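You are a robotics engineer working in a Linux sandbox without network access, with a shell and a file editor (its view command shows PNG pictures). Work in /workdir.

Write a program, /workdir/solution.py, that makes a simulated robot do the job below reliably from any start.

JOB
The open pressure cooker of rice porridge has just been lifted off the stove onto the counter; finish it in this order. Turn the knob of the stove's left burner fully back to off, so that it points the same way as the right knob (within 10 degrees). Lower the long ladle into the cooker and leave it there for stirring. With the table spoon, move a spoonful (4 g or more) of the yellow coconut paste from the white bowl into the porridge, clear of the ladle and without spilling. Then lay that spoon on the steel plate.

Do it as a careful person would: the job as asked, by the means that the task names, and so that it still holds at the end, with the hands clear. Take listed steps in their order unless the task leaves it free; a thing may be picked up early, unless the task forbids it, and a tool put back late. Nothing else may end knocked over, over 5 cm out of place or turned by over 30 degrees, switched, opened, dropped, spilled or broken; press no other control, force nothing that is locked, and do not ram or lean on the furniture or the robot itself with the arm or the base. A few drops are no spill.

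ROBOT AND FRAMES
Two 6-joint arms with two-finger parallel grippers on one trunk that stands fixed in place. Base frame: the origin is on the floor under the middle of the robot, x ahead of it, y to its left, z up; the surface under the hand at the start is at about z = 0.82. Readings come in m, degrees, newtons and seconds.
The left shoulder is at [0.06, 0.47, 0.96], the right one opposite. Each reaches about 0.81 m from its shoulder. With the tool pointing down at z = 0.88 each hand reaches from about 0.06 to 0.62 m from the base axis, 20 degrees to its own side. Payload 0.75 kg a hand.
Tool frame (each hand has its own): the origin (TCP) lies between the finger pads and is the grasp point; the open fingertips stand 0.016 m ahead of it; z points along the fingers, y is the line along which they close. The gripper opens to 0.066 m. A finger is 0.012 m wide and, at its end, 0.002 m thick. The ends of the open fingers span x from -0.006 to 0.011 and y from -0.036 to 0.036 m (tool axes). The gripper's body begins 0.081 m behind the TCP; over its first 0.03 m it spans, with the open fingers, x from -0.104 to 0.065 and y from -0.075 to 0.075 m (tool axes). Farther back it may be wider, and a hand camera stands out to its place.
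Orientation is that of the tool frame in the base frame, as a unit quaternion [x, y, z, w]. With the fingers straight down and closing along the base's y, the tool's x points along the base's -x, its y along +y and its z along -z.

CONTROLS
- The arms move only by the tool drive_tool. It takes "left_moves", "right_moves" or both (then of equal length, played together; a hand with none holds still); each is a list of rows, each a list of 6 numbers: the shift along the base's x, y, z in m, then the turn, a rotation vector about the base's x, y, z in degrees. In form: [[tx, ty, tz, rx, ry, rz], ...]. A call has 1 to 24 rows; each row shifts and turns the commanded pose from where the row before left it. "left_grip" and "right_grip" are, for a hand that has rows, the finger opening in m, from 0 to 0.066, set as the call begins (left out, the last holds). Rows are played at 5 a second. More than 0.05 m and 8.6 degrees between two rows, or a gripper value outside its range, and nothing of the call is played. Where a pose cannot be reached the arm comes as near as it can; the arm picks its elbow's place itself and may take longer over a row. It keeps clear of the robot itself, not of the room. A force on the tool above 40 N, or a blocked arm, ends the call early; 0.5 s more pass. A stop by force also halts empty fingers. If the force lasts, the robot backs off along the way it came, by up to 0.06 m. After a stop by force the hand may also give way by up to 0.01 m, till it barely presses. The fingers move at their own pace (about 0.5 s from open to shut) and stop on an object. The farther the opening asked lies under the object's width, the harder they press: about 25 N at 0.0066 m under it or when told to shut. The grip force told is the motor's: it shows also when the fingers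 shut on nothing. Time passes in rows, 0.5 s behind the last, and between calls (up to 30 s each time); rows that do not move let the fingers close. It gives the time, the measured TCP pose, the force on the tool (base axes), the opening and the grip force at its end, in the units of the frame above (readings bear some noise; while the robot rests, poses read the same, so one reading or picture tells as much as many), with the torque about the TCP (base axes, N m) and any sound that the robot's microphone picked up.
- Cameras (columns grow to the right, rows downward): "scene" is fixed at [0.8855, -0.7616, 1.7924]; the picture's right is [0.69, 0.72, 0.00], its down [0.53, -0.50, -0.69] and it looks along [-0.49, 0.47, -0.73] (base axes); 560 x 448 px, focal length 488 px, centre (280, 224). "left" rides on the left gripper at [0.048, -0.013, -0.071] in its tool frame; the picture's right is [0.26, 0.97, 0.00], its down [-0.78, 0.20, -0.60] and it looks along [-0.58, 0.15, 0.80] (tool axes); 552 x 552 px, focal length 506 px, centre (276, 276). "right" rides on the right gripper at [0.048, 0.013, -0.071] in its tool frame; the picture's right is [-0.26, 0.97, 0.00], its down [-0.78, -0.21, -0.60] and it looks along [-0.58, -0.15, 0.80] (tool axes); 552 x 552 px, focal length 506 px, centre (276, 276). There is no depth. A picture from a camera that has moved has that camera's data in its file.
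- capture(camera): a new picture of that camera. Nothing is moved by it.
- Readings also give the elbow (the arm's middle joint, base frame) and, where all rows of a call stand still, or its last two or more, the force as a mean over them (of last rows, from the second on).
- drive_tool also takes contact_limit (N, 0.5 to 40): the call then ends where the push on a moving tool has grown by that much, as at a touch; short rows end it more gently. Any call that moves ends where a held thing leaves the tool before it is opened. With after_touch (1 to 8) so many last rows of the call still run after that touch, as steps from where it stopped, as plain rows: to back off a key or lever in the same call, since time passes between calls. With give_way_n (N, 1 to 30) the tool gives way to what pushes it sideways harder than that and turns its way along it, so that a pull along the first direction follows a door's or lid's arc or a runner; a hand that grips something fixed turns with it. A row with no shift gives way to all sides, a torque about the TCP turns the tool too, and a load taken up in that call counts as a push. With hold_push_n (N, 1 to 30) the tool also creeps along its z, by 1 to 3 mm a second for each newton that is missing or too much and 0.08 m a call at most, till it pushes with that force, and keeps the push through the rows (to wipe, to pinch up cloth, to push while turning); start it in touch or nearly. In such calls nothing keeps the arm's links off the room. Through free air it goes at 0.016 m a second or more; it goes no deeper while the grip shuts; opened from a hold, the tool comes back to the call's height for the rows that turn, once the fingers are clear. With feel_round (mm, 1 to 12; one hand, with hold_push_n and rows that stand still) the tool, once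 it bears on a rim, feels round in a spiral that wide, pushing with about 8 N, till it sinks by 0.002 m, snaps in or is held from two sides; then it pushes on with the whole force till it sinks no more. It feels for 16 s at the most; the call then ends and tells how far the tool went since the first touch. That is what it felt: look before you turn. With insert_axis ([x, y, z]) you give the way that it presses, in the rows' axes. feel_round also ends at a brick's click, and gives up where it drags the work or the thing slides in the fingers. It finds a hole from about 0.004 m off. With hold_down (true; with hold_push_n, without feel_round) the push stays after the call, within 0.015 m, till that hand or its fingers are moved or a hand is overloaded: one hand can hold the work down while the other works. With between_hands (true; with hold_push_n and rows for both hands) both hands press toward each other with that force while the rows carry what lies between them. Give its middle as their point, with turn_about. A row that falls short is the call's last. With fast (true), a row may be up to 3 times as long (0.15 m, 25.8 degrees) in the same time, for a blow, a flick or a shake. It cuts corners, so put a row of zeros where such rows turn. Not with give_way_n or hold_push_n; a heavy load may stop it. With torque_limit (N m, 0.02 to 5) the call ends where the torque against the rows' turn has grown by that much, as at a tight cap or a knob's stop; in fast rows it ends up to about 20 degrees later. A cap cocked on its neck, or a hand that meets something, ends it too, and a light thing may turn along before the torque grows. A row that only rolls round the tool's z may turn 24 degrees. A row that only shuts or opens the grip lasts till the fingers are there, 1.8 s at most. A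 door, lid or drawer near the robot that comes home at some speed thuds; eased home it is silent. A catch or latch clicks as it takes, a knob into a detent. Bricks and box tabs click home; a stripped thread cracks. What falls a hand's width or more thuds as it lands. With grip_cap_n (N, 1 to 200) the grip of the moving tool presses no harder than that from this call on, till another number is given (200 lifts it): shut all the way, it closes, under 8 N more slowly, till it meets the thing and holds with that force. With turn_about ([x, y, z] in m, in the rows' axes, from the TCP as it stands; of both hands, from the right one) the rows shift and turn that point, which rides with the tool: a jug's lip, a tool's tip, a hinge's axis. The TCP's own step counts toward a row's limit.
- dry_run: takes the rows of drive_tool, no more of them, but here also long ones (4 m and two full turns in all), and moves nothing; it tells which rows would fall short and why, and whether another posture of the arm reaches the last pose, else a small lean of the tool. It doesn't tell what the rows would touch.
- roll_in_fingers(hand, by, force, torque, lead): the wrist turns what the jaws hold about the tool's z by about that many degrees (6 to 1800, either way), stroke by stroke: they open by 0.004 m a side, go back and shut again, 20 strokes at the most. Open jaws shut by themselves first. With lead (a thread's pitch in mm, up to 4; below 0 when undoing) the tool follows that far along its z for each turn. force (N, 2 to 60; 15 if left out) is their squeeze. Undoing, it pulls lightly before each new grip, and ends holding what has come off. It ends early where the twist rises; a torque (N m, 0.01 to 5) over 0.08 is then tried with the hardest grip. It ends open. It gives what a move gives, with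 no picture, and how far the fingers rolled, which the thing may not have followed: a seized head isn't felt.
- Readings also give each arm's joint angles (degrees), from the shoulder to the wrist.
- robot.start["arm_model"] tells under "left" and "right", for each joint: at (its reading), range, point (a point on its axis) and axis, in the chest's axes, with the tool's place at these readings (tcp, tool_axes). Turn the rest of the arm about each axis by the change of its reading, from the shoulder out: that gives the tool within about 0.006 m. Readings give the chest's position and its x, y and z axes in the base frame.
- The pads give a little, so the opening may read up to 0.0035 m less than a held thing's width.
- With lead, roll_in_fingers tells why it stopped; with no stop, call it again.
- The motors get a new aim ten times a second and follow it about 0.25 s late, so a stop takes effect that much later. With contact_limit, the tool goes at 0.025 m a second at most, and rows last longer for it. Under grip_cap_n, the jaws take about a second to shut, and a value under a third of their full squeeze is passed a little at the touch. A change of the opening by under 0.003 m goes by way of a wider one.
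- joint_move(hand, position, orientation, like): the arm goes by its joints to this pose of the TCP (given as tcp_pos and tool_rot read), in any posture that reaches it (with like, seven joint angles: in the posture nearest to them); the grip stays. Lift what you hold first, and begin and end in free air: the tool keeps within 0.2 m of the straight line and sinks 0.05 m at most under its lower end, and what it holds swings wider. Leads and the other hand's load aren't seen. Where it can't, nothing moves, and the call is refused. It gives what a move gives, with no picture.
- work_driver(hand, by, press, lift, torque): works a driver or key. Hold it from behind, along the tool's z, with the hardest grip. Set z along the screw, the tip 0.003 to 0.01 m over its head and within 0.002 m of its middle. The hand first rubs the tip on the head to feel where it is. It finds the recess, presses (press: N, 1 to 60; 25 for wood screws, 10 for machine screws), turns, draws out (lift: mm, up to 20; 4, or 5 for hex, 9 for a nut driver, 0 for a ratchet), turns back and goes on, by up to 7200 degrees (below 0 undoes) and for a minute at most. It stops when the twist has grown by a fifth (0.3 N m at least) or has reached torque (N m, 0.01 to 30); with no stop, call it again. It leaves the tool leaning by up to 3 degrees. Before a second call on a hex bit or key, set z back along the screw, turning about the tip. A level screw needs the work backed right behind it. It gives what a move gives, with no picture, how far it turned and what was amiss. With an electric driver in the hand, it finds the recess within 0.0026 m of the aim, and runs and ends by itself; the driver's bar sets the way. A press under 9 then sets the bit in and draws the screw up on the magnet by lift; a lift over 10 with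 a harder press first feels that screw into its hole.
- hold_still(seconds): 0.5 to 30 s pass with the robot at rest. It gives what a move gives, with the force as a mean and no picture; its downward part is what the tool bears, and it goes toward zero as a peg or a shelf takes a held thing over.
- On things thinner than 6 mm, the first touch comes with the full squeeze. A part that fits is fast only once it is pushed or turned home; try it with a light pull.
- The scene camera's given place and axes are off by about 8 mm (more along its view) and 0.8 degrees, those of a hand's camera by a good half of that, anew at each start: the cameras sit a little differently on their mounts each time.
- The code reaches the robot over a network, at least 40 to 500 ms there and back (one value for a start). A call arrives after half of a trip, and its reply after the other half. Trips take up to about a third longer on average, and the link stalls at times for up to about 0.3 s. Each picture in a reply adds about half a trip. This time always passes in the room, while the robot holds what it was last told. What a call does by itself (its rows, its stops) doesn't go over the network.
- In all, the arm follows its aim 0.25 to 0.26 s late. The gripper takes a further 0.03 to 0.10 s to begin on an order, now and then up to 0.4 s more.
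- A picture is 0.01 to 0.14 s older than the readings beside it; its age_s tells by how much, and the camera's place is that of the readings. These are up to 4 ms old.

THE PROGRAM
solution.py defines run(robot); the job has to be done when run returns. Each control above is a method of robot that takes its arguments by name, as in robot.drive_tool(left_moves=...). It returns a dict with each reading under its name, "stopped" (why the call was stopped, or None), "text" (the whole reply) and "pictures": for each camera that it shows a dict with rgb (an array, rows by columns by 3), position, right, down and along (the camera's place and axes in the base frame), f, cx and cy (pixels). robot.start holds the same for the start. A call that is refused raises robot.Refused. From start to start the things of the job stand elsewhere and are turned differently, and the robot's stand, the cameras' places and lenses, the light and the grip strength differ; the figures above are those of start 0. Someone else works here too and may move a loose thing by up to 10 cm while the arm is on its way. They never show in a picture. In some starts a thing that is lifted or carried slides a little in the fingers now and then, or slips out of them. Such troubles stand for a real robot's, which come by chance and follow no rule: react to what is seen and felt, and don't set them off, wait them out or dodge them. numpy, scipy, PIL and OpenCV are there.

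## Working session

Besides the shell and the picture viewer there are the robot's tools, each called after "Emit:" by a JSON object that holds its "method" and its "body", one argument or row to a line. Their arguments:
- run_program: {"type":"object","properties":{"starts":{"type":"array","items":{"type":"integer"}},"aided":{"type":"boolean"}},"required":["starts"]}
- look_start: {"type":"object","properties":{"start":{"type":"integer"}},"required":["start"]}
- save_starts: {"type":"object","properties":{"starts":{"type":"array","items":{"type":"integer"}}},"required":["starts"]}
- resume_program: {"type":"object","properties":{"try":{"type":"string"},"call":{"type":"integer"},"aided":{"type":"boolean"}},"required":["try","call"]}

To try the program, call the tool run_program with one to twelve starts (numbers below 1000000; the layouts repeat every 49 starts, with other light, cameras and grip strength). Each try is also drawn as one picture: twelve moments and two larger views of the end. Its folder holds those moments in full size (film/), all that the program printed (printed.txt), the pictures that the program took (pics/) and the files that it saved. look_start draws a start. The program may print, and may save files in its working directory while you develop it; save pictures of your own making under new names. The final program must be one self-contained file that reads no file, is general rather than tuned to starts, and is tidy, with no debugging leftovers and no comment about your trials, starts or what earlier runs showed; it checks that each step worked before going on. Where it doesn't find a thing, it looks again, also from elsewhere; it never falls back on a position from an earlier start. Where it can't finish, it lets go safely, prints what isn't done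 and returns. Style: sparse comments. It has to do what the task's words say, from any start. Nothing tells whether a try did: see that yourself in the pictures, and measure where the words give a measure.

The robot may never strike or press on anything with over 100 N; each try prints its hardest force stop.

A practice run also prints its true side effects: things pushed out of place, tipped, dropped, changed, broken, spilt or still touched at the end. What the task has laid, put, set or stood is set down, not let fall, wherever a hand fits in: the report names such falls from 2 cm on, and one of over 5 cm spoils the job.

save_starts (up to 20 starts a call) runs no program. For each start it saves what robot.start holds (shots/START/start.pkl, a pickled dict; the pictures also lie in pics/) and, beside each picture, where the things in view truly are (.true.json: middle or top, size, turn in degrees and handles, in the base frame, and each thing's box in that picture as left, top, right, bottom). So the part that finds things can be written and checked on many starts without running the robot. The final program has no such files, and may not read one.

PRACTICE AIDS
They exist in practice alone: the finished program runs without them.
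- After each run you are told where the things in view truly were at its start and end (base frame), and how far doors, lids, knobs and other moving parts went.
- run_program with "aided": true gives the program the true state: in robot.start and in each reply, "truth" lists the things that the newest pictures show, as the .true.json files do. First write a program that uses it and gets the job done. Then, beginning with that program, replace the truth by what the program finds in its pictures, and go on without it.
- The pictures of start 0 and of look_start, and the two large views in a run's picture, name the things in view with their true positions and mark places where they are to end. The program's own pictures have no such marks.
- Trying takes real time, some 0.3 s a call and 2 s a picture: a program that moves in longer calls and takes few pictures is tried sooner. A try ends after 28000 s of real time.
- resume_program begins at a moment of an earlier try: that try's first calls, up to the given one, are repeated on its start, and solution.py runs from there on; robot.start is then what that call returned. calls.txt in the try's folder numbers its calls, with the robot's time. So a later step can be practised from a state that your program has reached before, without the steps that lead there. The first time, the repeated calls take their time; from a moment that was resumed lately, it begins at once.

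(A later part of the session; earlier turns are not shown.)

```bash
cd /workdir; cat src/1_kin.py src/2_see.py
```

```text
"""Turn the left burner off, put the ladle in the cooker, add a spoonful of paste, lay the spoon on the plate."""
import itertools

import cv2
import numpy as np
from scipy.ndimage import map_coordinates
from scipy.optimize import least_squares
from scipy.spatial.transform import Rotation

COUNTER = 0.82
UP = np.array([0.0, 0.0, 1.0])
MM, DEG = 1e-3, np.pi / 180
OPEN = 0.066


class Trouble(Exception):
    """A step cannot be finished."""


# ---------------------------------------------------------------- geometry

def rx(a):
    c, s = np.cos(a), np.sin(a)
    return np.array([[1, 0, 0], [0, c, -s], [0, s, c]])


def ry(a):
    c, s = np.cos(a), np.sin(a)
    return np.array([[c, 0, s], [0, 1, 0], [-s, 0, c]])


def rz(a):
    c, s = np.cos(a), np.sin(a)
    return np.array([[c, -s, 0], [s, c, 0], [0, 0, 1]])


def turn(w):
    return Rotation.from_rotvec(w).as_matrix()


def rotvec(R):
    return Rotation.from_matrix(R).as_rotvec()


def norm(v):
    return np.linalg.norm(v, axis=-1)


class Pose:
    def __init__(self, p=(0, 0, 0), R=np.eye(3)):
        self.p, self.R = np.array(p, float), R

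    def __matmul__(self, other):
        if isinstance(other, Pose):
            return Pose(self.p + self.R @ other.p, self.R @ other.R)
        return self.p + np.asarray(other) @ self.R.T

    def __add__(self, shift):
        return Pose(self.p + shift, self.R)

    def __sub__(self, shift):
        return Pose(self.p - shift, self.R)

    @property
    def inverse(self):
        return Pose(-self.R.T @ self.p, self.R.T)

    @property
    def heading(self):
        return bearing(self.R[:, 0])

    @property
    def roll(self):
        return np.arctan2(self.R[2, 1], self.R[2, 2]) / DEG

    def nudged(self, x):
        return Pose(self.p + x[:3], turn(x[3:]) @ self.R)

    def to(self, other):
        return np.r_[other.p - self.p, rotvec(other.R @ self.R.T)]


def lying(p, heading, dip=0.0, roll=0.0):
    """Pose of a thing whose x runs along the heading, dipped below level and rolled about itself."""
    return Pose(p, rz(heading * DEG) @ ry(dip * DEG) @ rx(roll * DEG))


def bearing(v):
    return np.arctan2(v[1], v[0]) / DEG


def toward(heading):
    return rz(heading * DEG)[:, 0]


def pointing(heading, dip, roll=0.0):
    """Tool axes with the fingers along the heading, dipped below level, and the camera underneath."""
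    return rz(heading * DEG) @ ry((90 + dip) * DEG) @ rz(roll * DEG)


# ---------------------------------------------------------------- arm kinematics

UPPER, UPPER_SKEW, FORE, HAND = 0.3059, 11.23 * DEG, 0.30, 0.1998
LIMITS = np.array([[-170, 170], [-100, 69.5], [25, 160], [-170, 170], [6, 123], [-173, 173]]) * DEG
SHOULDER = {'left': np.array([0.06, 0.47, 0.96]), 'right': np.array([0.06, -0.47, 0.96])}
SIGN = {'left': np.array([-1, 1, 1, -1, 1, -1]), 'right': np.ones(6)}
MOUNT = {'left': Pose([0.048, -0.0127, -0.071], turn(np.array([-31.19, -23.97, 72.45]) * DEG)),
         'right': Pose([0.048, 0.0127, -0.071], turn(np.array([-25.67, -33.40, 100.81]) * DEG))}
TIP = np.array([0.003, 0.0, 0.016])


def chain(side, q):
    """Tool pose, and a point on each joint's axis and that axis."""
    waist = rz(q[0])
    elbow = SHOULDER[side] + waist @ ry(q[1] + UPPER_SKEW)[:, 2] * UPPER
    fore = waist @ ry(q[1] + q[2]) @ rz(q[3])
    wrist = elbow + fore[:, 2] * FORE
    R = fore @ ry(q[4]) @ rz(q[5])
    points = np.array([SHOULDER[side], SHOULDER[side], elbow, wrist, wrist, wrist])
    axes = np.array([UP, waist[:, 1], waist[:, 1], fore[:, 2], fore[:, 1], R[:, 2]])
    return Pose(wrist + R[:, 2] * HAND, R), points, axes


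def forward(side, q):
    return chain(side, q)[0]


def solve_joints(side, tool):
    """Joint angles for a tool pose, or None where it is out of range."""
    w = tool.p - tool.R[:, 2] * HAND - SHOULDER[side]
    c = (w @ w - UPPER ** 2 - FORE ** 2) / (2 * UPPER * FORE)
    if abs(c) > 1:
        return None
    bend = np.arccos(c)
    waist = np.arctan2(w[1], w[0])
    shoulder = np.arccos(w[2] / norm(w)) - np.arctan2(FORE * np.sin(bend), UPPER + FORE * c) - UPPER_SKEW
    M = (rz(waist) @ ry(shoulder + bend + UPPER_SKEW)).T @ tool.R
    q = np.array([waist, shoulder, bend + UPPER_SKEW, np.arctan2(M[1, 2], M[0, 2]),
                  np.arccos(np.clip(M[2, 2], -1, 1)), np.arctan2(M[2, 1], -M[2, 0])])
    return q if (q > LIMITS[:, 0]).all() and (q < LIMITS[:, 1]).all() else None


def shoulder_load(side, q):
    tool, points, _ = chain(side, q)
    out = (np.array([points[2], points[3], tool.p]) - SHOULDER[side]) @ [np.cos(q[0]), np.sin(q[0]), 0]
    return out @ [8.3, 8.8, 4.4]


def trailing(side, q, sliding):
    """How far the soft joints stay behind their command, by gravity and by friction."""
    load = shoulder_load(side, q)
    sag = np.array([0, -0.17 * load, -0.4, 0, -0.25, 0])
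    friction = np.array([0.14, 0.28 + 0.105 * abs(load), 0.52, 0.06, 0.15, 0.06])
    return (sag + friction * sliding) * DEG


# ---------------------------------------------------------------- outlines

class Shape:
    """An outline that runs anticlockwise seen from above. Polarity 1: brighter inside, -1: darker, 0: either.

    With a wall angle (degrees from level), only that part of a rim counts whose outer wall is hidden.
    On a shiny thing the outermost edge counts rather than the strongest."""

    def __init__(self, lines, spacing, polarity=0, wall=None, shiny=False):
        points, tangents = [], []
        for line in lines:
            line = np.asarray(line, float)
            run = np.r_[0, np.cumsum(norm(np.diff(line, axis=0)))]
            at = np.arange(spacing / 2, run[-1], spacing)
            part = np.searchsorted(run, at) - 1
            along = (line[part + 1] - line[part]) / np.diff(run)[part, None]
            points.append(line[part] + along * (at - run[part])[:, None])
            tangents.append(along)
        self.points, self.tangents, self.polarity, self.shiny = np.vstack(points), np.vstack(tangents), polarity, shiny
        self.outward = np.cross(self.tangents, UP)
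        self.wall = None if wall is None else self.outward * np.sin(wall * DEG) - UP * np.cos(wall * DEG)


def ring(radius, start=0, end=360):
    a = np.linspace(start, end, 181) * DEG
    return np.c_[np.cos(a), np.sin(a), 0 * a] * radius


def both_sides(profile):
    return np.vstack([profile[::-1], profile[1:] * [1, -1, 1]])


def finger_edges(gap):
    edge = np.array([[14.2, 18.6, -20], [8, 0, 16], [-2.3, -0.2, 15.4], [-20.4, 5, -35]]) * MM + [0, gap / 2, 0]
    return [edge, edge * [1, -1, 1]]


RIM_RADIUS = {'bowl': 0.066, 'plate': 0.104, 'cooker': 0.09}
HEIGHT = {'bowl': 0.879, 'plate': 0.84, 'cooker': 0.96, 'knob': 0.873}
# A utensil's frame lies on the counter under its middle, x toward its bowl. Profiles give x, half width and height.
PROFILE = {'ladle': np.array([(-159, 0, 2.5), (-156, 8.5, 2.5), (-150, 14, 2.5), (-140, 15.5, 2.5), (-100, 14.6, 2.5),
                              (-60, 14, 4.5), (-20, 12.8, 10.5), (30, 11.5, 19), (75, 10.7, 27), (90, 11.4, 29.5)]) * MM,
           'spoon': np.array([(-94.5, 0, 3), (-93, 3.2, 3), (-89, 6.3, 2.7), (-70, 6.1, 2.7), (-45, 5.4, 6),
                              (-15, 4.1, 11.2), (15, 3.1, 16.4), (27, 3.1, 17.5), (33, 4.1, 16.5), (38, 9.6, 15.2),
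                              (47, 16.5, 14.2), (54, 19, 13.8), (62, 19.7, 13.6), (75, 17.4, 13.7), (86, 12, 13.8),
                              (92, 7, 14), (94.5, 0, 14)]) * MM}
NECK = {'ladle': 0.09, 'spoon': 0.033}
CUP, CUP_RADIUS, SCOOP = np.array([0.124, 0, 0.036]), 0.0345, np.array([0.062, 0, 0.0136])
SHAPES = {'ladle': Shape([both_sides(PROFILE['ladle']), lying(CUP, 0, -10) @ ring(CUP_RADIUS, -155, 155)], 0.004, 1),
          'spoon': Shape([both_sides(PROFILE['spoon'])], 0.002, 1, shiny=True),
          'bowl': Shape([ring(RIM_RADIUS['bowl'])], 0.003, 1, wall=66),
          'plate': Shape([ring(RIM_RADIUS['plate'])], 0.005, 1, wall=50),
          'cooker': Shape([ring(RIM_RADIUS['cooker'])], 0.004, -1),
          'handles': Shape([both_sides(np.array(profile) * MM) for profile in (
              [(266, 0, -10), (262, 12, -10), (250, 16, -10), (185, 16, -10), (105, 23, -10)],
              [(-140, 0, -10), (-136, 15, -10), (-105, 20, -10)])], 0.004)}


# ---------------------------------------------------------------- pictures

class View:
    def __init__(self, picture, pose=None):
        self.rgb = np.asarray(picture['rgb'], np.float32)
        axes = np.array([picture['right'], picture['down'], picture['along']], float).T
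        self.pose = pose or Pose(picture['position'], Rotation.from_matrix(axes).as_matrix())
        self.f, self.centre = picture['f'], np.array([picture['cx'], picture['cy']]) - 0.5
        self.grey = cv2.GaussianBlur(self.rgb.mean(2), (0, 0), 1.0)
        self.free = np.zeros(self.grey.shape, np.float32)
        self.free[3:-3, 3:-3] = 1

    def project(self, points):
        c = (np.asarray(points) - self.pose.p) @ self.pose.R
        return c[..., :2] / np.maximum(c[..., 2:], 1e-3) * self.f + self.centre

    def on_plane(self, uv, point, normal=UP):
        uv = (np.asarray(uv, float) - self.centre) / self.f
        ray = np.concatenate([uv, np.ones(uv.shape[:-1] + (1,))], -1) @ self.pose.R.T
        return self.pose.p + ray * ((point - self.pose.p) @ normal / (ray @ normal))[..., None]

    def sample(self, image, uv):
        return map_coordinates(image, [uv[..., 1], uv[..., 0]], order=1, mode='nearest')

    def colours(self, points):
        """Colours at those of the points that are in sight."""
        uv = self.project(points)
        uv = np.rint(uv[self.sample(self.free, uv) > 0.99]).astype(int)
        return self.rgb[uv[:, 1], uv[:, 0]]

    def hide(self, corners, margin=4):
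        covered = cv2.fillPoly(np.zeros(self.grey.shape, np.uint8), [np.int32(np.clip(corners, -9999, 9999))], 1)
        self.free = self.free * (1 - cv2.dilate(covered, np.ones((2 * margin + 1,) * 2, np.uint8)))

    def hide_hull(self, points, margin):
        ahead = points[(self.pose.inverse @ points)[:, 2] > 0.01]
        if len(ahead):
            self.hide(cv2.convexHull(np.int32(self.project(ahead)))[:, 0], margin)

    def hide_fingers(self, tool, gap):
        for edge in finger_edges(gap):
            a, b, c, d = self.project(tool @ edge)
            far = [b + (a - b) / norm(a - b) * 900, c + (d - c) / norm(d - c) * 900]
            self.hide([far[0], b, c, far[1], far[0] + far[1] - b])

    def trace(self, shape, pose):
        """The outline's pixels, their outward normals, and which of them are in sight."""
        points = pose @ shape.points
        uv = self.project(points)
        along = self.project(points + shape.tangents @ pose.R.T * 1e-4) - uv
        normal = np.c_[-along[:, 1], along[:, 0]] / np.maximum(norm(along), 1e-9)[:, None]
        seen = self.sample(self.free, uv) > 0.99
        if shape.wall is not None:
            seen &= ((self.pose.p - points) * (shape.wall @ pose.R.T)).sum(1) < 0.05 * norm(self.pose.p - points)
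        return uv, normal, seen

    def edges(self, uv, normal, reach, shape):
        """Offset and relative strength of the best edge across each outline pixel."""
        steps = np.arange(-reach - 1, reach + 1.01, 0.25)
        across = uv[:, None] + normal[:, None] * steps[:, None]
        side = np.c_[-normal[:, 1], normal[:, 0]][:, None] * 1.5
        value = sum(self.sample(self.grey, across + k * side) for k in (-1, 0, 1)) / 3
        drop = (value[:, :-8] - value[:, 8:]) * (self.sample(self.free, across[:, 4:-4]) > 0.99)
        drop = drop * shape.polarity if shape.polarity else np.abs(drop)
        strength, out = drop / (value[:, 4:-4] + 30), steps[4:-4] / reach
        if shape.shiny:
            peak = (drop >= np.roll(drop, 1, 1)) & (drop >= np.roll(drop, -1, 1))
            drop = np.tanh(strength / 0.25) * peak * (1 + 0.2 * out)
        best = (drop * (1 - 0.4 * out ** 2)).argmax(1)
        return steps[4:-4][best], strength[np.arange(len(uv)), best]

    def flatten(self, image, origin, cell, size):
        """The picture laid onto a plane: columns along the origin's x, rows along its y."""
        camera = self.pose.inverse @ origin
        lens = np.array([[self.f, 0, self.centre[0]], [0, self.f, self.centre[1]], [0, 0, 1]])
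        warp = lens @ np.c_[camera.R[:, :2] * cell, camera.p]
        return cv2.warpPerspective(image, warp, tuple(size), flags=cv2.INTER_LINEAR | cv2.WARP_INVERSE_MAP)


def spread(shift, tilt, spin=None):
    """Standard deviations of a pose from mm and degrees."""
    return np.r_[np.broadcast_to(shift, 3) * MM, np.array([tilt, tilt, tilt if spin is None else spin]) * DEG]


def align(view, points, targets, normals, pose, guess, doubt, noise=0.7):
    """Robust fit of a pose to pixel targets, held near a guess. Gives the pose, its information and the misses."""
    prior = np.linalg.inv(doubt) if doubt.ndim == 2 else np.diag(doubt ** -2.0)
    for softness in (3, 2, 1.2, 1):
        world = pose @ points
        c = view.pose.inverse @ world
        miss = ((targets - view.project(world)) * normals).sum(1)
        push = np.c_[normals, -(normals * c[:, :2]).sum(1) / c[:, 2]] * view.f / c[:, 2:] @ view.pose.R.T
        J = np.c_[push, np.cross(world - pose.p, push)]
        weight = min(1, 25 / max(len(points), 1)) / (noise ** 2 + (miss / softness) ** 2)
        information = J.T @ (J * weight[:, None])
        pose = pose.nudged(np.linalg.solve(information + prior, J.T @ (weight * miss) + prior @ pose.to(guess)))
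    return pose, information, miss


def fit(view, shape, guess, doubt, reaches=(12, 7, 4, 2.5), faint=0.12):
    """Pull an outline onto the picture's edges. The pose carries its information, support and visible share."""
    pose, information = guess, np.zeros((6, 6))
    for reach in reaches:
        uv, normal, seen = view.trace(shape, pose)
        offset, strength = view.edges(uv, normal, reach, shape)
        use = seen & (strength > faint)
        targets = uv + normal * offset[:, None]
        pose, information, miss = align(view, shape.points[use], targets[use], normal[use], pose, guess, doubt,
                                        max(0.7, reach / 4))
    use[use] = np.abs(miss) < 1.5 * reaches[-1] / 2.5
    pose.information, pose.seen, pose.agree = information, seen, use
    pose.share, pose.support = seen.mean(), use.sum() / max(seen.sum(), 1)
    return pose


def search(view, shape, height, headings=(0,), count=4, cell=0.002, least=0.3):
    """The most promising places for an outline lying level at this height."""
    lift = 0.8 * shape.points[:, 2].max()
    grid = np.stack(np.meshgrid(np.arange(0.12, 0.63, 0.02), np.arange(-0.9, 0.9, 0.02), height + lift), -1).reshape(-1, 3)
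    grid = grid[view.sample(view.free, view.project(grid)) > 0.5]
    if not len(grid):
        return []
    corner = grid.min(0) - [0.06, 0.06, 0]
    size = np.ceil((grid.max(0) + 0.06 - corner)[:2] / cell).astype(int)
    origin = Pose(corner - [cell / 4, cell / 4, 0])
    flat = cv2.GaussianBlur(view.flatten(np.log(view.grey + 30), origin, cell / 2, size * 2), (0, 0), 0.8)
    free = cv2.erode(view.flatten(view.free, origin, cell / 2, size * 2), np.ones((7, 7), np.uint8)) > 0.99
    gradient = (cv2.Sobel(flat, -1, 1, 0) + 1j * cv2.Sobel(flat, -1, 0, 1)) * free / 8
    field = gradient ** 2 / (np.abs(gradient) ** 2 + (25 * cell) ** 2)
    layers = [cv2.GaussianBlur(cv2.resize(np.float32(part), tuple(size), interpolation=cv2.INTER_AREA), (0, 0), 1.2)
              for part in (field.real, field.imag, free)]
    sight = grid.mean(0) - view.pose.p
    best, best_heading = np.full(size[::-1], -1.0), np.zeros(size[::-1])
    for heading in headings:
        points, outward = shape.points @ rz(heading * DEG).T, shape.outward @ rz(heading * DEG).T
        cells = np.rint((points - (points[:, 2:] - lift) * sight / sight[2])[:, :2] / cell).astype(int)
        low = np.minimum(cells.min(0), 0)
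        wanted = (outward[:, 0] + 1j * outward[:, 1]) ** 2
        sums = []
        for layer, values in zip(layers, (wanted.real, wanted.imag, 1)):
            kernel = np.zeros((np.maximum(cells.max(0), 0) - low + 1)[::-1], np.float32)
            np.add.at(kernel, tuple((cells - low).T[::-1]), values / len(cells))
            sums.append(cv2.filter2D(layer, -1, kernel, anchor=tuple(-low), borderType=cv2.BORDER_CONSTANT))
        score = (sums[0] + sums[1]) / np.sqrt(np.maximum(sums[2], least))
        best_heading[score > best] = heading
        best = np.maximum(best, score)
    found = []
    for _ in range(count):
        row, column = np.unravel_index(best.argmax(), best.shape)
        found.append(lying(corner + [column * cell, row * cell, -lift], best_heading[row, column]))
        cv2.circle(best, (int(column), int(row)), int(0.015 / cell), -1, -1)
    return found


def find_mount(picture, side, gap):
    """The hand camera's true place on the tool, from where it sees the fingers."""
    nominal = MOUNT[side]
    view = View(picture, nominal)
    shape = Shape([edge - nominal.p for edge in finger_edges(gap)], 0.0012)
    level = cv2.GaussianBlur(np.log(view.rgb + 20), (0, 0), 1.3)
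    field = ((cv2.Sobel(level, -1, 1, 0) + 1j * cv2.Sobel(level, -1, 0, 1)) ** 2).sum(2) / 64
    field /= np.abs(field) + 0.02 * np.sqrt(np.abs(field)) + 1e-9
    field = np.pad(cv2.GaussianBlur(np.dstack([field.real, field.imag]), (0, 0), 2.0), ((1, 1), (1, 1), (0, 0)))
    normal = view.trace(shape, Pose(nominal.p))[1] @ [1, 1j]
    wanted = np.c_[(normal ** 2).real, (normal ** 2).imag][::2]
    steps = np.arange(-16, 16.1, 1) * MM
    shifts = np.stack(np.meshgrid(steps, steps, steps[::2]), -1).reshape(-1, 3) + nominal.p
    uv = np.clip(np.rint(view.project(shape.points[::2] + shifts[:, None])).astype(int) + 1, 0, len(field) - 1)
    inside = ((uv > 0) & (uv < len(field) - 1)).all(-1).sum(1)
    score = (field[uv[..., 1], uv[..., 0]] * wanted).sum((1, 2)) / np.sqrt(inside + 1)
    found = []
    for _ in range(8):
        shift = shifts[score.argmax()]
        score[norm(shifts - shift) < 0.003] = -1
        found.append(fit(view, shape, Pose(shift), spread(3, 0.3), (8, 5, 3, 2.5), faint=0.025))
    fingers = max(found, key=lambda pose: pose.support)
    mount = Pose(nominal.p) @ fingers.inverse @ nominal
    mount.support = fingers.support
    return mount


def is_yellow(rgb):
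    r, g, b = np.moveaxis(rgb, -1, 0)
    return (np.minimum(r, g) - b > 0.16 * g + 8) & (g > 0.72 * r) & (g > 70)


def looks_like(view, name, pose):
    inside = view.colours(pose @ np.vstack([ring(RIM_RADIUS[name] * k) for k in (0.25, 0.5, 0.65, 0.8)]))
    if len(inside) < 40:
        return False
    r, g, b = inside.T
    if name == 'plate':
        return ((g > 60) & (b > 0.7 * r)).mean() > 0.5
    return (is_yellow(inside) if name == 'bowl' else (r > 1.12 * g + 2) & (r > 1.12 * b + 2)).mean() > 0.07


def find_rim(view, name, doubt, near=None):
    guesses = search(view, SHAPES[name], HEIGHT[name], cell=0.004) + ([] if near is None else [Pose(near)])
    found = [fit(view, SHAPES[name], guess, doubt) for guess in guesses if near is None or norm(guess.p - near) < 0.16]
    found = [pose for pose in found
             if pose.support > 0.6 and pose.share > 0.3 and pose.p[0] < 0.66 and looks_like(view, name, pose)]
    return max(found, key=lambda pose: pose.support * np.sqrt(pose.share), default=None)


def confirm_rim(view, name, doubt, place):
    """Where a vessel is known to stand, a short arc of its rim will do."""
    pose = fit(view, SHAPES[name], Pose(place), doubt, (20, 12, 7, 4, 2.5))
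    return pose if pose.support > 0.75 and pose.share > 0.15 and norm(pose.p - place) < 0.015 else None


def handle_heading(view, cooker, expected):
    """The way that the cooker's long handle points."""
    def score(swing):
        uv, normal, seen = view.trace(SHAPES['handles'], lying(cooker, expected + swing))
        strength = view.edges(uv, normal, 2.5, SHAPES['handles'])[1]
        return (np.tanh(strength / 0.25) * seen).mean() - 0.002 * abs(swing)

    return expected + max(range(-60, 61, 2), key=score)


def disc(radius):
    """Points a square millimetre apart."""
    points = np.array(list(itertools.product(range(-110, 111), range(-110, 111), [0]))) * MM
    return points[norm(points) < radius]


def lump_grams(view, spoon, bowl):
    """Paste on the spoon, from the length of the oval lump that is as bright as the bowl's. A smear is duller."""
    paste = view.colours(bowl + disc(0.035) - UP * 0.03)
    level = np.median(paste[is_yellow(paste), 1]) if is_yellow(paste).any() else 220
    view.hide_hull(bowl + ring(RIM_RADIUS['bowl']), 0)
    rgb = cv2.GaussianBlur(view.rgb, (0, 0), 0.7)
    grey, green, yellow = rgb.mean(2) / level, rgb[..., 1] / level, is_yellow(rgb) * view.free
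    scoop = spoon @ SCOOP
    sight = (scoop - view.pose.p) / norm(scoop - view.pose.p)
    arc = ring(1, -5, 185)[::9]
    outward = arc * [0.6, 1, 0] / norm(arc * [0.6, 1, 0])[:, None] * 0.9 * MM
    middles = np.array(list(itertools.product(range(-16, 28), np.arange(-12, 12, 0.7), [0])))[:, None] * MM
    best = (0.4, 0)
    for tilt, half in itertools.product((-4, 8), np.arange(7, 21, 0.75) * MM):
        up = np.cross(spoon.R @ ry(-tilt * DEG)[:, 0], sight)
        up *= np.sign(up[2]) / norm(up)
        along = np.cross(up, sight)
        plane = Pose(scoop, np.c_[along * np.sign(along @ spoon.R[:, 0]), up, sight])
        oval = arc * [half, 0.6 * half, 0]
        inner, outer, core = (view.project(plane @ (middles + points)) for points in (oval - outward, oval + outward, oval / 2))
        edge = np.clip((view.sample(grey, inner) - view.sample(grey, outer)) / 0.1, 0, 1)
        bright = np.clip((view.sample(green, inner) - 0.72) / 0.12, 0, 1)
        best = max(best, (((edge * bright).mean(1) * view.sample(yellow, core).mean(1)).max(), half))
    return (best[1] / 0.008) ** 3


def flecks(view, middle, radius):
    """Square millimetres of paste on a level disc."""
    r, g, b = view.colours(middle + disc(radius)).T
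    return int(((g > 0.82 * r) & (b < 0.62 * g - 4) & (g > 45)).sum())


def soundness(name, pose, whole=True):
    """The support of the worst part of a utensil's outline: its bowl or a side of its handle."""
    x, y = SHAPES[name].points[:, :2].T
    parts = x > NECK[name], (x < NECK[name]) & (y > 0), (x < NECK[name]) & (y < 0)
    if not whole:
        parts = [part & pose.seen for part in parts if (part & pose.seen).sum() > 7]
    return min((pose.agree[part].sum() / max(pose.seen[part].sum(), 0.4 * part.sum()) for part in parts), default=0)


def best_fit(view, name, guesses, doubt, whole=True):
    """The soundest fit from these guesses. The spoon may lie rolled to one side."""
    found = []
    for guess in guesses:
        reach = max(0.004 * view.f / norm(guess @ [0.03, 0, 0] - view.pose.p), 5)
        rolling = np.r_[0, 0, 0, guess.R[:, 0]] * (6 if name == 'spoon' else 2) * DEG
        for roll in (0, -14, 14) if name == 'spoon' and whole else (0,):
            found.append(fit(view, SHAPES[name], guess @ lying((0, 0, 0), 0, 0, roll), doubt + np.outer(rolling, rolling),
                             (reach, 0.6 * reach, max(0.3 * reach, 3), 2.5)))
    best = max(found, key=lambda pose: soundness(name, pose, whole) + pose.support, default=None)
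    least = (0.45, 0.62) if whole else (0.35, 0.5)
    return best if best and soundness(name, best, whole) > least[0] and best.support > least[1] else None
```

```bash
cd /workdir; cat src/3_knob.py src/5_arm.py
```

```text
# ---------------------------------------------------------------- the knob's dial

# The dial's frame lies on the stove's front at the knob's axis, with the base's axes.
HIGH_ENDS = np.array([[0, 23.0, 0], [0, 47.4, 0]]) * MM
OFF_LABEL = np.array([0, 0, 23.4]) * MM
FIN_FRONT, MARK_RADIUS = -26 * MM, 9.4 * MM
FACING = np.array([[0, 0, 1.0], [1, 0, 0], [0, 1, 0]])


def print_at(view, image, dial, middle, size, wider, gaps, axes=FACING):
    """Middle and half of the long axis, in the dial's frame, of the brightest print in a window (sizes in mm).

    What is wider than the given box is background; gaps between letters are closed."""
    cell = 0.4

    def box(*sides):
        return np.ones([int(side / cell / 2) * 2 + 1 for side in sides[::-1]], np.uint8)

    window = Pose(middle - axes @ np.r_[size, 0] * MM / 2, axes)
    flat, free = (view.flatten(a, dial @ window, cell * MM, np.int32(np.divide(size, cell))) for a in (image, view.free))
    flat = cv2.morphologyEx(flat, cv2.MORPH_TOPHAT, box(*wider)) * free
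    flat -= np.median(flat)
    peak = np.sort(flat, None)[-60]
    count, labels = cv2.connectedComponents(cv2.morphologyEx(np.uint8(flat > 0.5 * peak), cv2.MORPH_CLOSE, box(gaps, 0)))
    if peak < 8 or count < 2:
        return None
    weight = np.clip(flat / peak - 0.25, 0, 0.5)
    patch = cv2.dilate(np.uint8(labels == np.bincount(labels.flat, weight.flat)[1:].argmax() + 1), box(1, 1))
    rows, columns = np.nonzero(patch)
    if free[rows, columns].min() < 0.5:
        return None
    at, weight = np.c_[columns, rows] * cell * MM, weight[rows, columns]
    sizes, directions = np.linalg.eigh(np.cov(at.T, aweights=weight, ddof=0))
    half = directions[:, 1] * np.sign(directions[0, 1]) * np.sqrt(3 * sizes[1])
    return window @ np.r_[np.average(at, 0, weight), 0], axes[:, :2] @ half


def find_mark(view, white, dial):
    """The white line on the knob's fin: bright, with the fin dark on both sides and at its other end."""
    turns = np.array([rx((90 - angle) * DEG) @ FACING for angle in range(-20, 125, 5)])
    strips = np.array([[(r + shift, side, 0) for r in range(-4, 5, 2)]
                       for shift, side in ((0, 0), (0, 3.3), (0, -3.3), (-14, 0))]) * MM
    shifts = np.array(list(itertools.product([0], range(-4, 5), range(-4, 5)))) * MM + [FIN_FRONT, 0, 0]
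    middles = turns[:, None, :, 0] * MARK_RADIUS + shifts
    points = middles[:, :, None, None] + np.einsum('aij,spj->aspi', turns, strips)[:, None]
    level = np.log(view.sample(white, view.project(dial @ points)) + 15).mean(-1)
    score = level[..., 0] - level[..., 1:].max(-1)
    a, b = np.unravel_index(score.argmax(), score.shape)
    return print_at(view, white, dial, middles[a, b], (20, 6), (8, 8), 0, turns[a]) if score[a, b] > 0.12 else None


def read_dial(view, orange, guess, doubt):
    """Fit the dial to its HIGH and OFF prints and the knob's mark; the pose carries the knob's angle from OFF."""
    white, dial = cv2.GaussianBlur(view.rgb.min(2), (0, 0), 0.7), guess
    for stage in range(5):
        angle = None
        high = print_at(view, orange, dial, HIGH_ENDS.mean(0), (46, 24), (12, 12), 4)
        if high is None or not 0.008 < high[1][1] < 0.018:
            return None
        pairs = list(zip(HIGH_ENDS, (high[0] - high[1], high[0] + high[1])))
        off = stage > 0 and print_at(view, white, dial, OFF_LABEL, (36, 14) if stage < 3 else (24, 9), (18, 0), 3)
        if off and 0.004 < off[1][1] < 0.01:
            pairs.append((OFF_LABEL, off[0]))
        mark = stage > 2 and find_mark(view, white, dial)
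        if mark and 0.004 < norm(mark[1]) < 0.011:
            along = mark[1] / norm(mark[1])
            angle = np.arctan2(along[1], along[2]) / DEG
            pairs.append((along * MARK_RADIUS + [FIN_FRONT, 0, 0], mark[0]))
        points, seen = (np.repeat(part, 2, 0) for part in zip(*pairs))
        noise = 0.5 + 0.25 * MM * view.f / norm(dial.p - view.pose.p)
        dial, information, miss = align(view, points, view.project(dial @ seen), np.tile(np.eye(2), (len(pairs), 1)),
                                        dial, guess, doubt, noise)
    agree = np.abs(miss).reshape(-1, 2).max(1) < 4 * noise
    dial.information, dial.support, dial.angle = information, agree.sum() / 4, angle if agree[-1] else None
    return dial


def find_dial(view, doubt, near=None):
    """The dial of the leftmost knob in the picture, or of the one near a place."""
    r, g, b = np.moveaxis(cv2.GaussianBlur(view.rgb, (0, 0), 0.8), -1, 0)
    orange = np.min([r - b, 2 * (g - b), 3 * (r - g)], 0)
    blur = 0.003 * view.f / (0.45 if near is None else norm(near - view.pose.p))
    tint = np.maximum(orange, -10) / (r + 40) * view.free
    score = cv2.GaussianBlur(tint, (0, 0), blur) - cv2.GaussianBlur(tint, (0, 0), 4 * blur)
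    peaks = np.argwhere((score == cv2.dilate(score, np.ones((int(6 * blur),) * 2, np.uint8))) & (score > 0.03))
    found = []
    for uv in sorted(peaks[:, ::-1], key=lambda uv: -score[uv[1], uv[0]]):
        plane = (UP * HEIGHT['knob'], UP) if near is None else (near, FACING[:, 2])
        place = view.on_plane(uv, *plane) - HIGH_ENDS.mean(0)
        if (0.5 < place[0] < 0.8 if near is None else norm(place - near) < 0.07) and len(found) < 5:
            found.append(read_dial(view, orange, Pose(place), doubt))
    found = [dial for dial in found if dial and dial.support > 0.7]
    return max(found, key=lambda dial: dial.support + dial.p[1], default=None)


# ---------------------------------------------------------------- clearance

def hand_points(side, gap):
    """Points on the gripper, in the tool frame, each with a radius."""
    grid = itertools.product
    rail = [(x, y, z, 0) for x, y, z in grid((-33, 30), range(-76, 77, 19), (-78, -100))]
    camera = [(65, MOUNT[side].p[1] / MM + y, z, 0) for y, z in grid((-12, 12), (-70, -93))]
    housing = [(x, y, z, 0) for x, y, z in grid((-115, -75), (-25, 25), (-95, -135))]
    fingers = [(x, y * (gap / MM / 2 + 28), -50, 0) for x, y in grid((-30, 28), (-1, 1))]
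    wrist = [(0, 0, z, 32) for z in range(-120, -201, -20)]
    return np.array(rail + camera + housing + fingers + wrist) * MM


def balls(name, pose):
    """Spheres that stand for a utensil at a pose."""
    along, _, height = PROFILE[name].T
    x = np.linspace(along[0], along[-1], 14)
    points, radii = np.c_[x, 0 * x, np.interp(x, along, height)], np.full(14, 0.003)
    if name == 'ladle':
        points, radii = np.vstack([points, CUP]), np.r_[radii, CUP_RADIUS]
    return np.c_[pose @ points, radii]


def ease(q):
    """Degrees by which a posture stays off the joints' ends and off a straight elbow or wrist."""
    if q is None:
        return -90
    return min(*((q - LIMITS[:, 0]) / DEG - [0, 0, 15, 0, 4, 0]), *((LIMITS[:, 1] - q) / DEG))


def beyond(sideways, above):
    return np.where((sideways > 0) & (above > 0), np.hypot(sideways, above), np.maximum(sideways, above))


def room_left(points, places, handle):
    """Distance of each point from the robot's base and from the things at these places, given the heading of the cooker's handle."""
    xy, z = points[:, :2], points[:, 2]
    gaps = [beyond(xy[:, 0] - 0.17, z - 0.835)]
    gaps += [beyond(norm(xy - shoulder[:2]) - 0.065, z - 0.99) for shoulder in SHOULDER.values()]
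    for name, place in places.items():
        if name == 'knob':
            gaps += [beyond(place[0] - xy[:, 0], z - 0.905), beyond(place[0] + 0.03 - xy[:, 0], z - 0.94)]
        elif name == 'cooker':
            out = norm(xy - place[:2])
            gaps += [beyond(out - 0.095, z - 0.962), beyond(out - 0.108, np.abs(z - 0.954) - 0.008)]
            along = np.clip((points - place) @ toward(handle), -0.12, 0.25)
            aside = norm((points - place - along[:, None] * toward(handle))[:, :2])
            gaps.append(beyond(aside - 0.025, np.abs(z - 0.94) - 0.025))
        elif name in RIM_RADIUS:
            gaps.append(beyond(norm(xy - place[:2]) - RIM_RADIUS[name], z - HEIGHT[name]))
    return np.min(gaps, 0)


# ---------------------------------------------------------------- one arm with its camera

LANDMARKS = list(HEIGHT)
SIGHTINGS = itertools.count(1)


class Arm:
    """Poses here are true ones: the readings are put right by a Kalman filter fed with sightings of landmarks."""

    def __init__(self, robot, side):
        self.robot, self.side = robot, side
        # Joint offsets, shoulder flex per N m, camera turn about the fingertips, then x and y of each landmark.
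        self.state = np.zeros(10 + 2 * len(LANDMARKS))
        self.doubt = np.diag(np.r_[np.array([0.6, 0.7, 0.7, 1.6, 1.6, 3.5, 0.08, 0.35, 0.35, 0.35]) * DEG,
                                   np.ones(2 * len(LANDMARKS))] ** 2)
        self.sliding, self.trust = np.zeros(6), 0.8
        self.places, self.seen_at, self.handle, self.obstacles = {}, {}, -114, np.zeros((0, 4))
        self.held, self.in_hand = None, None
        self.read(robot.start)
        self.command = self.holding()
        self.mount = find_mount(robot.start['pictures'][side], side, self.gap)

    def read(self, reply):
        self.reading = np.delete(reply[self.side + '_joint angles'], 2) * DEG * SIGN[self.side]
        self.gap = reply[self.side + '_finger_gap']

    def error(self, q):
        return self.state[:6] + np.eye(6)[1] * self.state[6] * (shoulder_load(self.side, q) - 5)

    @property
    def joints(self):
        return self.reading + self.error(self.reading)

    @property
    def tool(self):
        return forward(self.side, self.joints)

    # ---- seeing

    def aim_view(self, view):
        view.pose = self.tool @ Pose(TIP, turn(self.state[7:10])) @ Pose(-TIP) @ self.mount
        return view

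    def look(self, picture=None):
        view = self.aim_view(View(picture or self.robot.capture(camera=self.side)['pictures'][self.side]))
        view.hide_fingers(self.tool, self.gap)
        if self.held:
            view.hide_hull(self.tool @ self.in_hand @ SHAPES[self.held].points, 8)
        return view

    def hide_from(self, view):
        """Leave out of another camera's view what the arm and its load cover."""
        body = self.body(self.joints, self.gap)
        for part in (body[:-7], body[-7:]):
            view.hide_hull((part[:, None, :3] + part[:, None, 3:] * ring(1)[::20] @ view.pose.R.T).reshape(-1, 3), 2)

    def effect(self, point):
        """How the pose of a thing seen at this point follows the filter's state."""
        tool, points, axes = chain(self.side, self.joints)
        points = np.vstack([points, points[1], [tool @ TIP] * 3])
        axes = np.vstack([axes, axes[1] * (shoulder_load(self.side, self.reading) - 5), tool.R.T])
        return np.pad(np.hstack([np.cross(axes, point - points), axes]).T, ((0, 0), (0, 2 * len(LANDMARKS))))

    def sighting_doubt(self, point):
        H = self.effect(point)
        return H @ self.doubt @ H.T + np.diag(spread([25, 25, 4], 0.7) ** 2)

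    def learn(self, name, pose):
        k = slice(10 + 2 * LANDMARKS.index(name), 12 + 2 * LANDMARKS.index(name))
        H = self.effect(pose.p)
        play = H[:, :6] * np.array([0.1, 0.15, 0.15, 0.3, 0.3, 0.3]) * DEG
        noise = (np.linalg.inv(pose.information + np.diag(spread(300, 60) ** -2)) + play @ play.T
                 + np.diag(spread(1.2, 0.3) ** 2))
        H[:2, k] = -np.eye(2)
        for moved in (False, True):
            if moved or name not in self.places:
                self.assume(name, pose.p, 0.1)
            miss = pose.to(Pose(np.r_[self.state[k], HEIGHT[name]]))
            weight = np.linalg.inv(H @ self.doubt @ H.T + noise)
            if miss @ weight @ miss < 22:
                gain = self.doubt @ H.T @ weight
                self.state += gain @ miss
                self.doubt -= gain @ H @ self.doubt
                break
        for i, other in enumerate(LANDMARKS):
            if other in self.places:
                self.places[other] = np.r_[self.state[10 + 2 * i:12 + 2 * i], HEIGHT[other]]

    def assume(self, name, place, doubt):
        k = slice(10 + 2 * LANDMARKS.index(name), 12 + 2 * LANDMARKS.index(name))
        self.state[k], self.doubt[k], self.doubt[:, k] = place[:2], 0, 0
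        self.doubt[k, k] = np.eye(2) * doubt ** 2
        self.places[name] = np.r_[place[:2], HEIGHT[name]]

    def survey(self, view, *names):
        """Find landmarks in a fresh view and learn from them; gives those found, as they lie before the hand."""
        found = {}
        for name in names:
            doubt = self.sighting_doubt(self.places.get(name, view.pose @ [0, 0, 0.4]))
            if name == 'knob':
                pose = find_dial(view, doubt, self.places.get(name))
            else:
                pose = confirm_rim(view, name, doubt, self.places[name]) if self.held else find_rim(view, name, doubt)
            if pose:
                found[name] = pose, view.pose.inverse @ pose
                self.learn(name, pose)
                self.seen_at[name] = next(SIGHTINGS)
                self.aim_view(view)
        for pose, seen in found.values():
            pose.p, pose.R = view.pose @ seen.p, view.pose.R @ seen.R
        return {name: pose for name, (pose, _) in found.items()}

    # ---- planning

    def body(self, q, gap, load=True):
        tool, points, _ = chain(self.side, q)
        hand = hand_points(self.side, gap)
        if self.held and load:
            hand = np.vstack([hand, balls(self.held, self.in_hand)])
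        fore = np.c_[np.linspace(points[2], points[3], 7), np.full(7, 0.035)]
        return np.vstack([np.c_[tool @ hand[:, :3], hand[:, 3]], fore])

    def clearance(self, q, gap=OPEN, tips=True, but=None):
        """Least distance of the arm and its load from the room and the other arm, but for the vessel worked in."""
        if q is None:
            return -1.0
        gap = self.gap if self.held else gap
        body = self.body(q, gap, load=but is None)
        above = (body[:, 2] - body[:, 3]).min() - COUNTER
        if tips:
            ends = forward(self.side, q) @ [TIP + [0, gap / 2, 0], TIP - [0, gap / 2, 0]]
            body = np.vstack([body, np.c_[ends, [0.005] * 2]])
        room = room_left(body[:, :3], {name: place for name, place in self.places.items() if name != but}, self.handle)
        apart = norm(body[:, None, :3] - self.obstacles[:, :3]) - self.obstacles[:, 3]
        return min(above, (np.minimum(room, apart.min(1, initial=1)) - body[:, 3]).min())

    def rate(self, way, **options):
        """Merit of a run of tool poses: 0 where it is well clear and easy on the joints, -inf where it will not do."""
        path = [self.solve(tool) for tool in way]
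        easy = min(map(ease, path))
        clear = min(self.clearance(q, **options) for q in path) / MM if easy > 0 else 0
        return min(clear - 14, 0) + min(easy - 7, 0) if clear > 4 else -np.inf

    def best_way(self, ways, **options):
        """Of (liking, tool poses), the best that can be followed, with its merit."""
        best = (-np.inf, None)
        for liking, way in sorted(ways, key=lambda entry: -entry[0]):
            merit = liking + self.rate(way, **options) if liking > best[0] else -np.inf
            if merit > best[0] and self.lines(way[1:], begin=way[0]) is not None:
                best = merit, way
        return best

    def mind(self, other, extra=np.zeros((0, 4))):
        """Take the other arm, where it stands now, and further spheres as obstacles."""
        self.obstacles = np.vstack([other.body(other.joints, OPEN)[::2] + [0, 0, 0, 0.025], extra,
                                    np.r_[other.tool.p, 0.05]])

    def solve(self, tool):
        return solve_joints(self.side, tool)

    def with_tips_at(self, posture, point):
        """The fingertips at a point with the wrist as in this posture, unless shoulder or elbow run out of range."""
        def miss(q):
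            return np.r_[(forward(self.side, q) @ TIP - point) / MM, (q - posture)[3:] / DEG]

        low, high = LIMITS.T + np.array([[0, 0, 9, 0, 0, 0], [0, -1.2, 0, 0, 0, 0]]) * DEG
        return least_squares(miss, np.clip(posture, low + 1e-3, high - 1e-3), bounds=(low, high), xtol=1e-3).x

    def nearest(self, q, goal):
        """The posture near q that comes closest to a pose just out of range, or None."""
        def miss(q):
            return forward(self.side, q).to(goal) / spread(1, 2)

        found = least_squares(miss, np.clip(q, *(LIMITS + [1e-6, -1e-6]).T), bounds=LIMITS.T, max_nfev=20)
        return found.x if norm(found.fun) < 4 else None

    def lines(self, waypoints, step=0.04, begin=None):
        """Joint angles along straight lines through the waypoints, or None. From a given beginning they are exact."""
        path, here = [self.solve(begin) if begin else self.joints], begin or self.tool
        for there in waypoints:
            x = here.to(there)
            count = int(max(norm(x[:3]) / step, norm(x[3:]) / min(7 * DEG, step * 6))) + 1
            for i in range(count):
                tool = here.nudged(x * (i + 1) / count)
                q = self.solve(tool)
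                if q is None or np.abs(q - path[-1]).max() > 0.7:
                    q = None if begin else self.nearest(path[-1], tool)
                    if q is None:
                        return None
                path.append(q)
            here = there
        return path[1:]

    def sweep(self, a, b):
        """Joint angles evenly between two postures, a row apart."""
        poses = [forward(self.side, q) for q in np.linspace(a, b, 9)]
        steps = np.array([one.to(two) for one, two in zip(poses, poses[1:])])
        rows = np.maximum(norm(steps[:, :3]) / 0.046, norm(steps[:, 3:]) / (8 * DEG))
        rows = np.r_[0, np.cumsum(np.maximum(rows, np.abs(b - a).max() / (8 * 18 * DEG)) + 1e-6)]
        shares = np.interp(np.linspace(0, rows[-1], int(rows[-1]) + 2)[1:], rows, np.linspace(0, 1, 9))
        return [a + (b - a) * share for share in shares]

    def route(self, goal):
        """A path to the goal that keeps as clear as its ends do, by way of higher poses if need be.

        A utensil is first drawn out from under what overhangs it."""
        ends = [self.joints, self.solve(goal)]
        if ends[1] is None:
            return None
        needed = [min(0.025, self.clearance(q) - 0.003) for q in ends]
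        lowest = min(self.tool.p[2], goal.p[2], 0.95) - 0.01
        outs = [self.tool + toward(heading) * far for far in (0.02, 0.04, 0.07) for heading in range(0, 360, 45)]
        heights = sorted(itertools.product((0, 0.05, 0.1, 0.17, 0.25), repeat=2), key=sum)
        for out, (rise, fall) in itertools.product([None] + (outs if self.held and lowest < 0.94 else []), heights):
            vias = [(out, 0)] * bool(out) + [(out or self.tool, rise)] * bool(rise) + [(goal, fall)] * bool(fall)
            stops = [ends[0], *(self.raised(*via) for via in vias), ends[1]]
            if any(q is None for q in stops):
                continue
            path = [q for a, b in zip(stops, stops[1:]) for q in self.sweep(a, b)]
            if all(self.clearance(q) > min(needed[0] + 0.006 * i, needed[1] + 0.006 * (len(path) - 1 - i), 0.025)
                   and forward(self.side, q).p[2] > lowest for i, q in enumerate(path)):
                return path
        return None

    def raised(self, tool, rise):
        inward = (SHOULDER[self.side] - tool.p) * [1, 1, 0]
        postures = (self.solve(tool + UP * rise + inward / norm(inward) * rise * k) for k in (0, 0.3, 0.7))
        return next((q for q in postures if q is not None), None)

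    # ---- moving

    def holding(self):
        """The command that would hold the arm where it reads."""
        return forward(self.side, self.reading + trailing(self.side, self.reading, self.sliding))

    def play(self, path, grip=None, rest=0, free=True, **options):
        """Drive through joint angles, leading the command by what the joints trail. Gives the reason for a stop."""
        q, rows = self.reading, []
        for true in path:
            wanted = true - self.error(true)
            self.sliding = np.clip(self.sliding + (wanted - q) / (0.15 * DEG), -1, 1)
            q, before = wanted, self.command
            self.command = forward(self.side, q + trailing(self.side, q, self.sliding))
            row = before.to(self.command) / [1, 1, 1, DEG, DEG, DEG]
            parts = int(max(norm(row[:3]) / 0.0495, norm(row[3:]) / 8.5)) + 1
            rows += [(row / parts).tolist()] * parts
        rows += [[0.0] * 6] * rest
        if grip is not None:
            options[self.side + '_grip'] = grip
        for i in range(0, len(rows), 24):
            self.reply = self.robot.drive_tool(**{self.side + '_moves': rows[i:i + 24]}, **options)
            self.read(self.reply)
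            stop = self.reply['stopped'] or next((key for key in self.reply if 'out of reach' in key), None)
            if stop:
                self.sliding, self.trust = np.zeros(6), 0.8
                self.command = self.holding()
            if self.held and grip is None and self.gap < 0.0008:
                name, self.held = self.held, None
                raise Trouble(f'the {name} has slipped from the fingers')
            if stop:
                return stop
        if free and len(path):
            self.command = self.command.nudged(self.trust * self.command.to(self.holding()))
            self.trust = max(0.3, self.trust * 0.65)
        return None

    def move(self, *waypoints, step=0.04, **options):
        path = self.lines(waypoints, step)
        if path is None:
            raise Trouble(f'the {self.side} arm cannot follow a path')
        return self.play(path, **options)

    def settle(self, goal, within=0.002):
        for _ in range(3):
            if norm(self.tool @ TIP - goal @ TIP) > within:
                self.command = self.command.nudged(0.5 * self.command.to(self.holding()))
                self.move(goal)

    def travel(self, goal, **options):
        for _ in range(3):
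            path = self.route(goal)
            if path is None:
                break
            self.play(path, **options)
            if norm(self.tool.p - goal.p) < 0.025 and norm(self.tool.to(goal)[3:]) < 6 * DEG:
                return
        raise Trouble(f'the {self.side} arm finds no clear way')

    def watch(self, spot, distance, dip, heading=None):
        """Take a view of a spot from about this distance and direction."""
        heading = bearing(spot - SHOULDER[self.side]) if heading is None else heading
        changes = itertools.product((0, 15, -15, 35, -35), (0, -10, 10, -20, -30), (0, 0.06, 0.12, 0.2))
        for swing, tip, back in sorted(changes, key=lambda c: abs(c[0]) / 20 + abs(c[1]) / 10 + c[2] / 0.06):
            sight = toward(heading + swing) * np.cos((dip + tip) * DEG) - UP * np.sin((dip + tip) * DEG)
            R = pointing(heading + swing, dip + tip + 36)
            R = turn(np.cross(R @ self.mount.R[:, 2], sight)) @ R
            goal = Pose(spot - sight * (distance + back) - R @ self.mount.p, R)
            q = self.solve(goal)
            if self.clearance(q) > 0.035 and ease(q) > 3 and self.route(goal):
                self.travel(goal, grip=OPEN)
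                return self.look()
        return None

    def touch(self, goal):
        """Go slowly down through the goal till the counter is met. The joints' friction can feign a touch."""
        for force in (7, 8, 10, 13, 16, 20):
            self.move(goal - UP * 0.008, step=0.004, contact_limit=force, free=False)
            if self.tool.p[2] < goal.p[2] + 0.004:
                break

    def lower(self, goal):
        """Go slowly down a little past the goal, so that what is held comes to bear."""
        self.move(goal - UP * 0.003, step=0.005, free=False)

    def set_grip(self, gap):
        for _ in range(3):
            if not self.play([], grip=gap, rest=3):
                break
```

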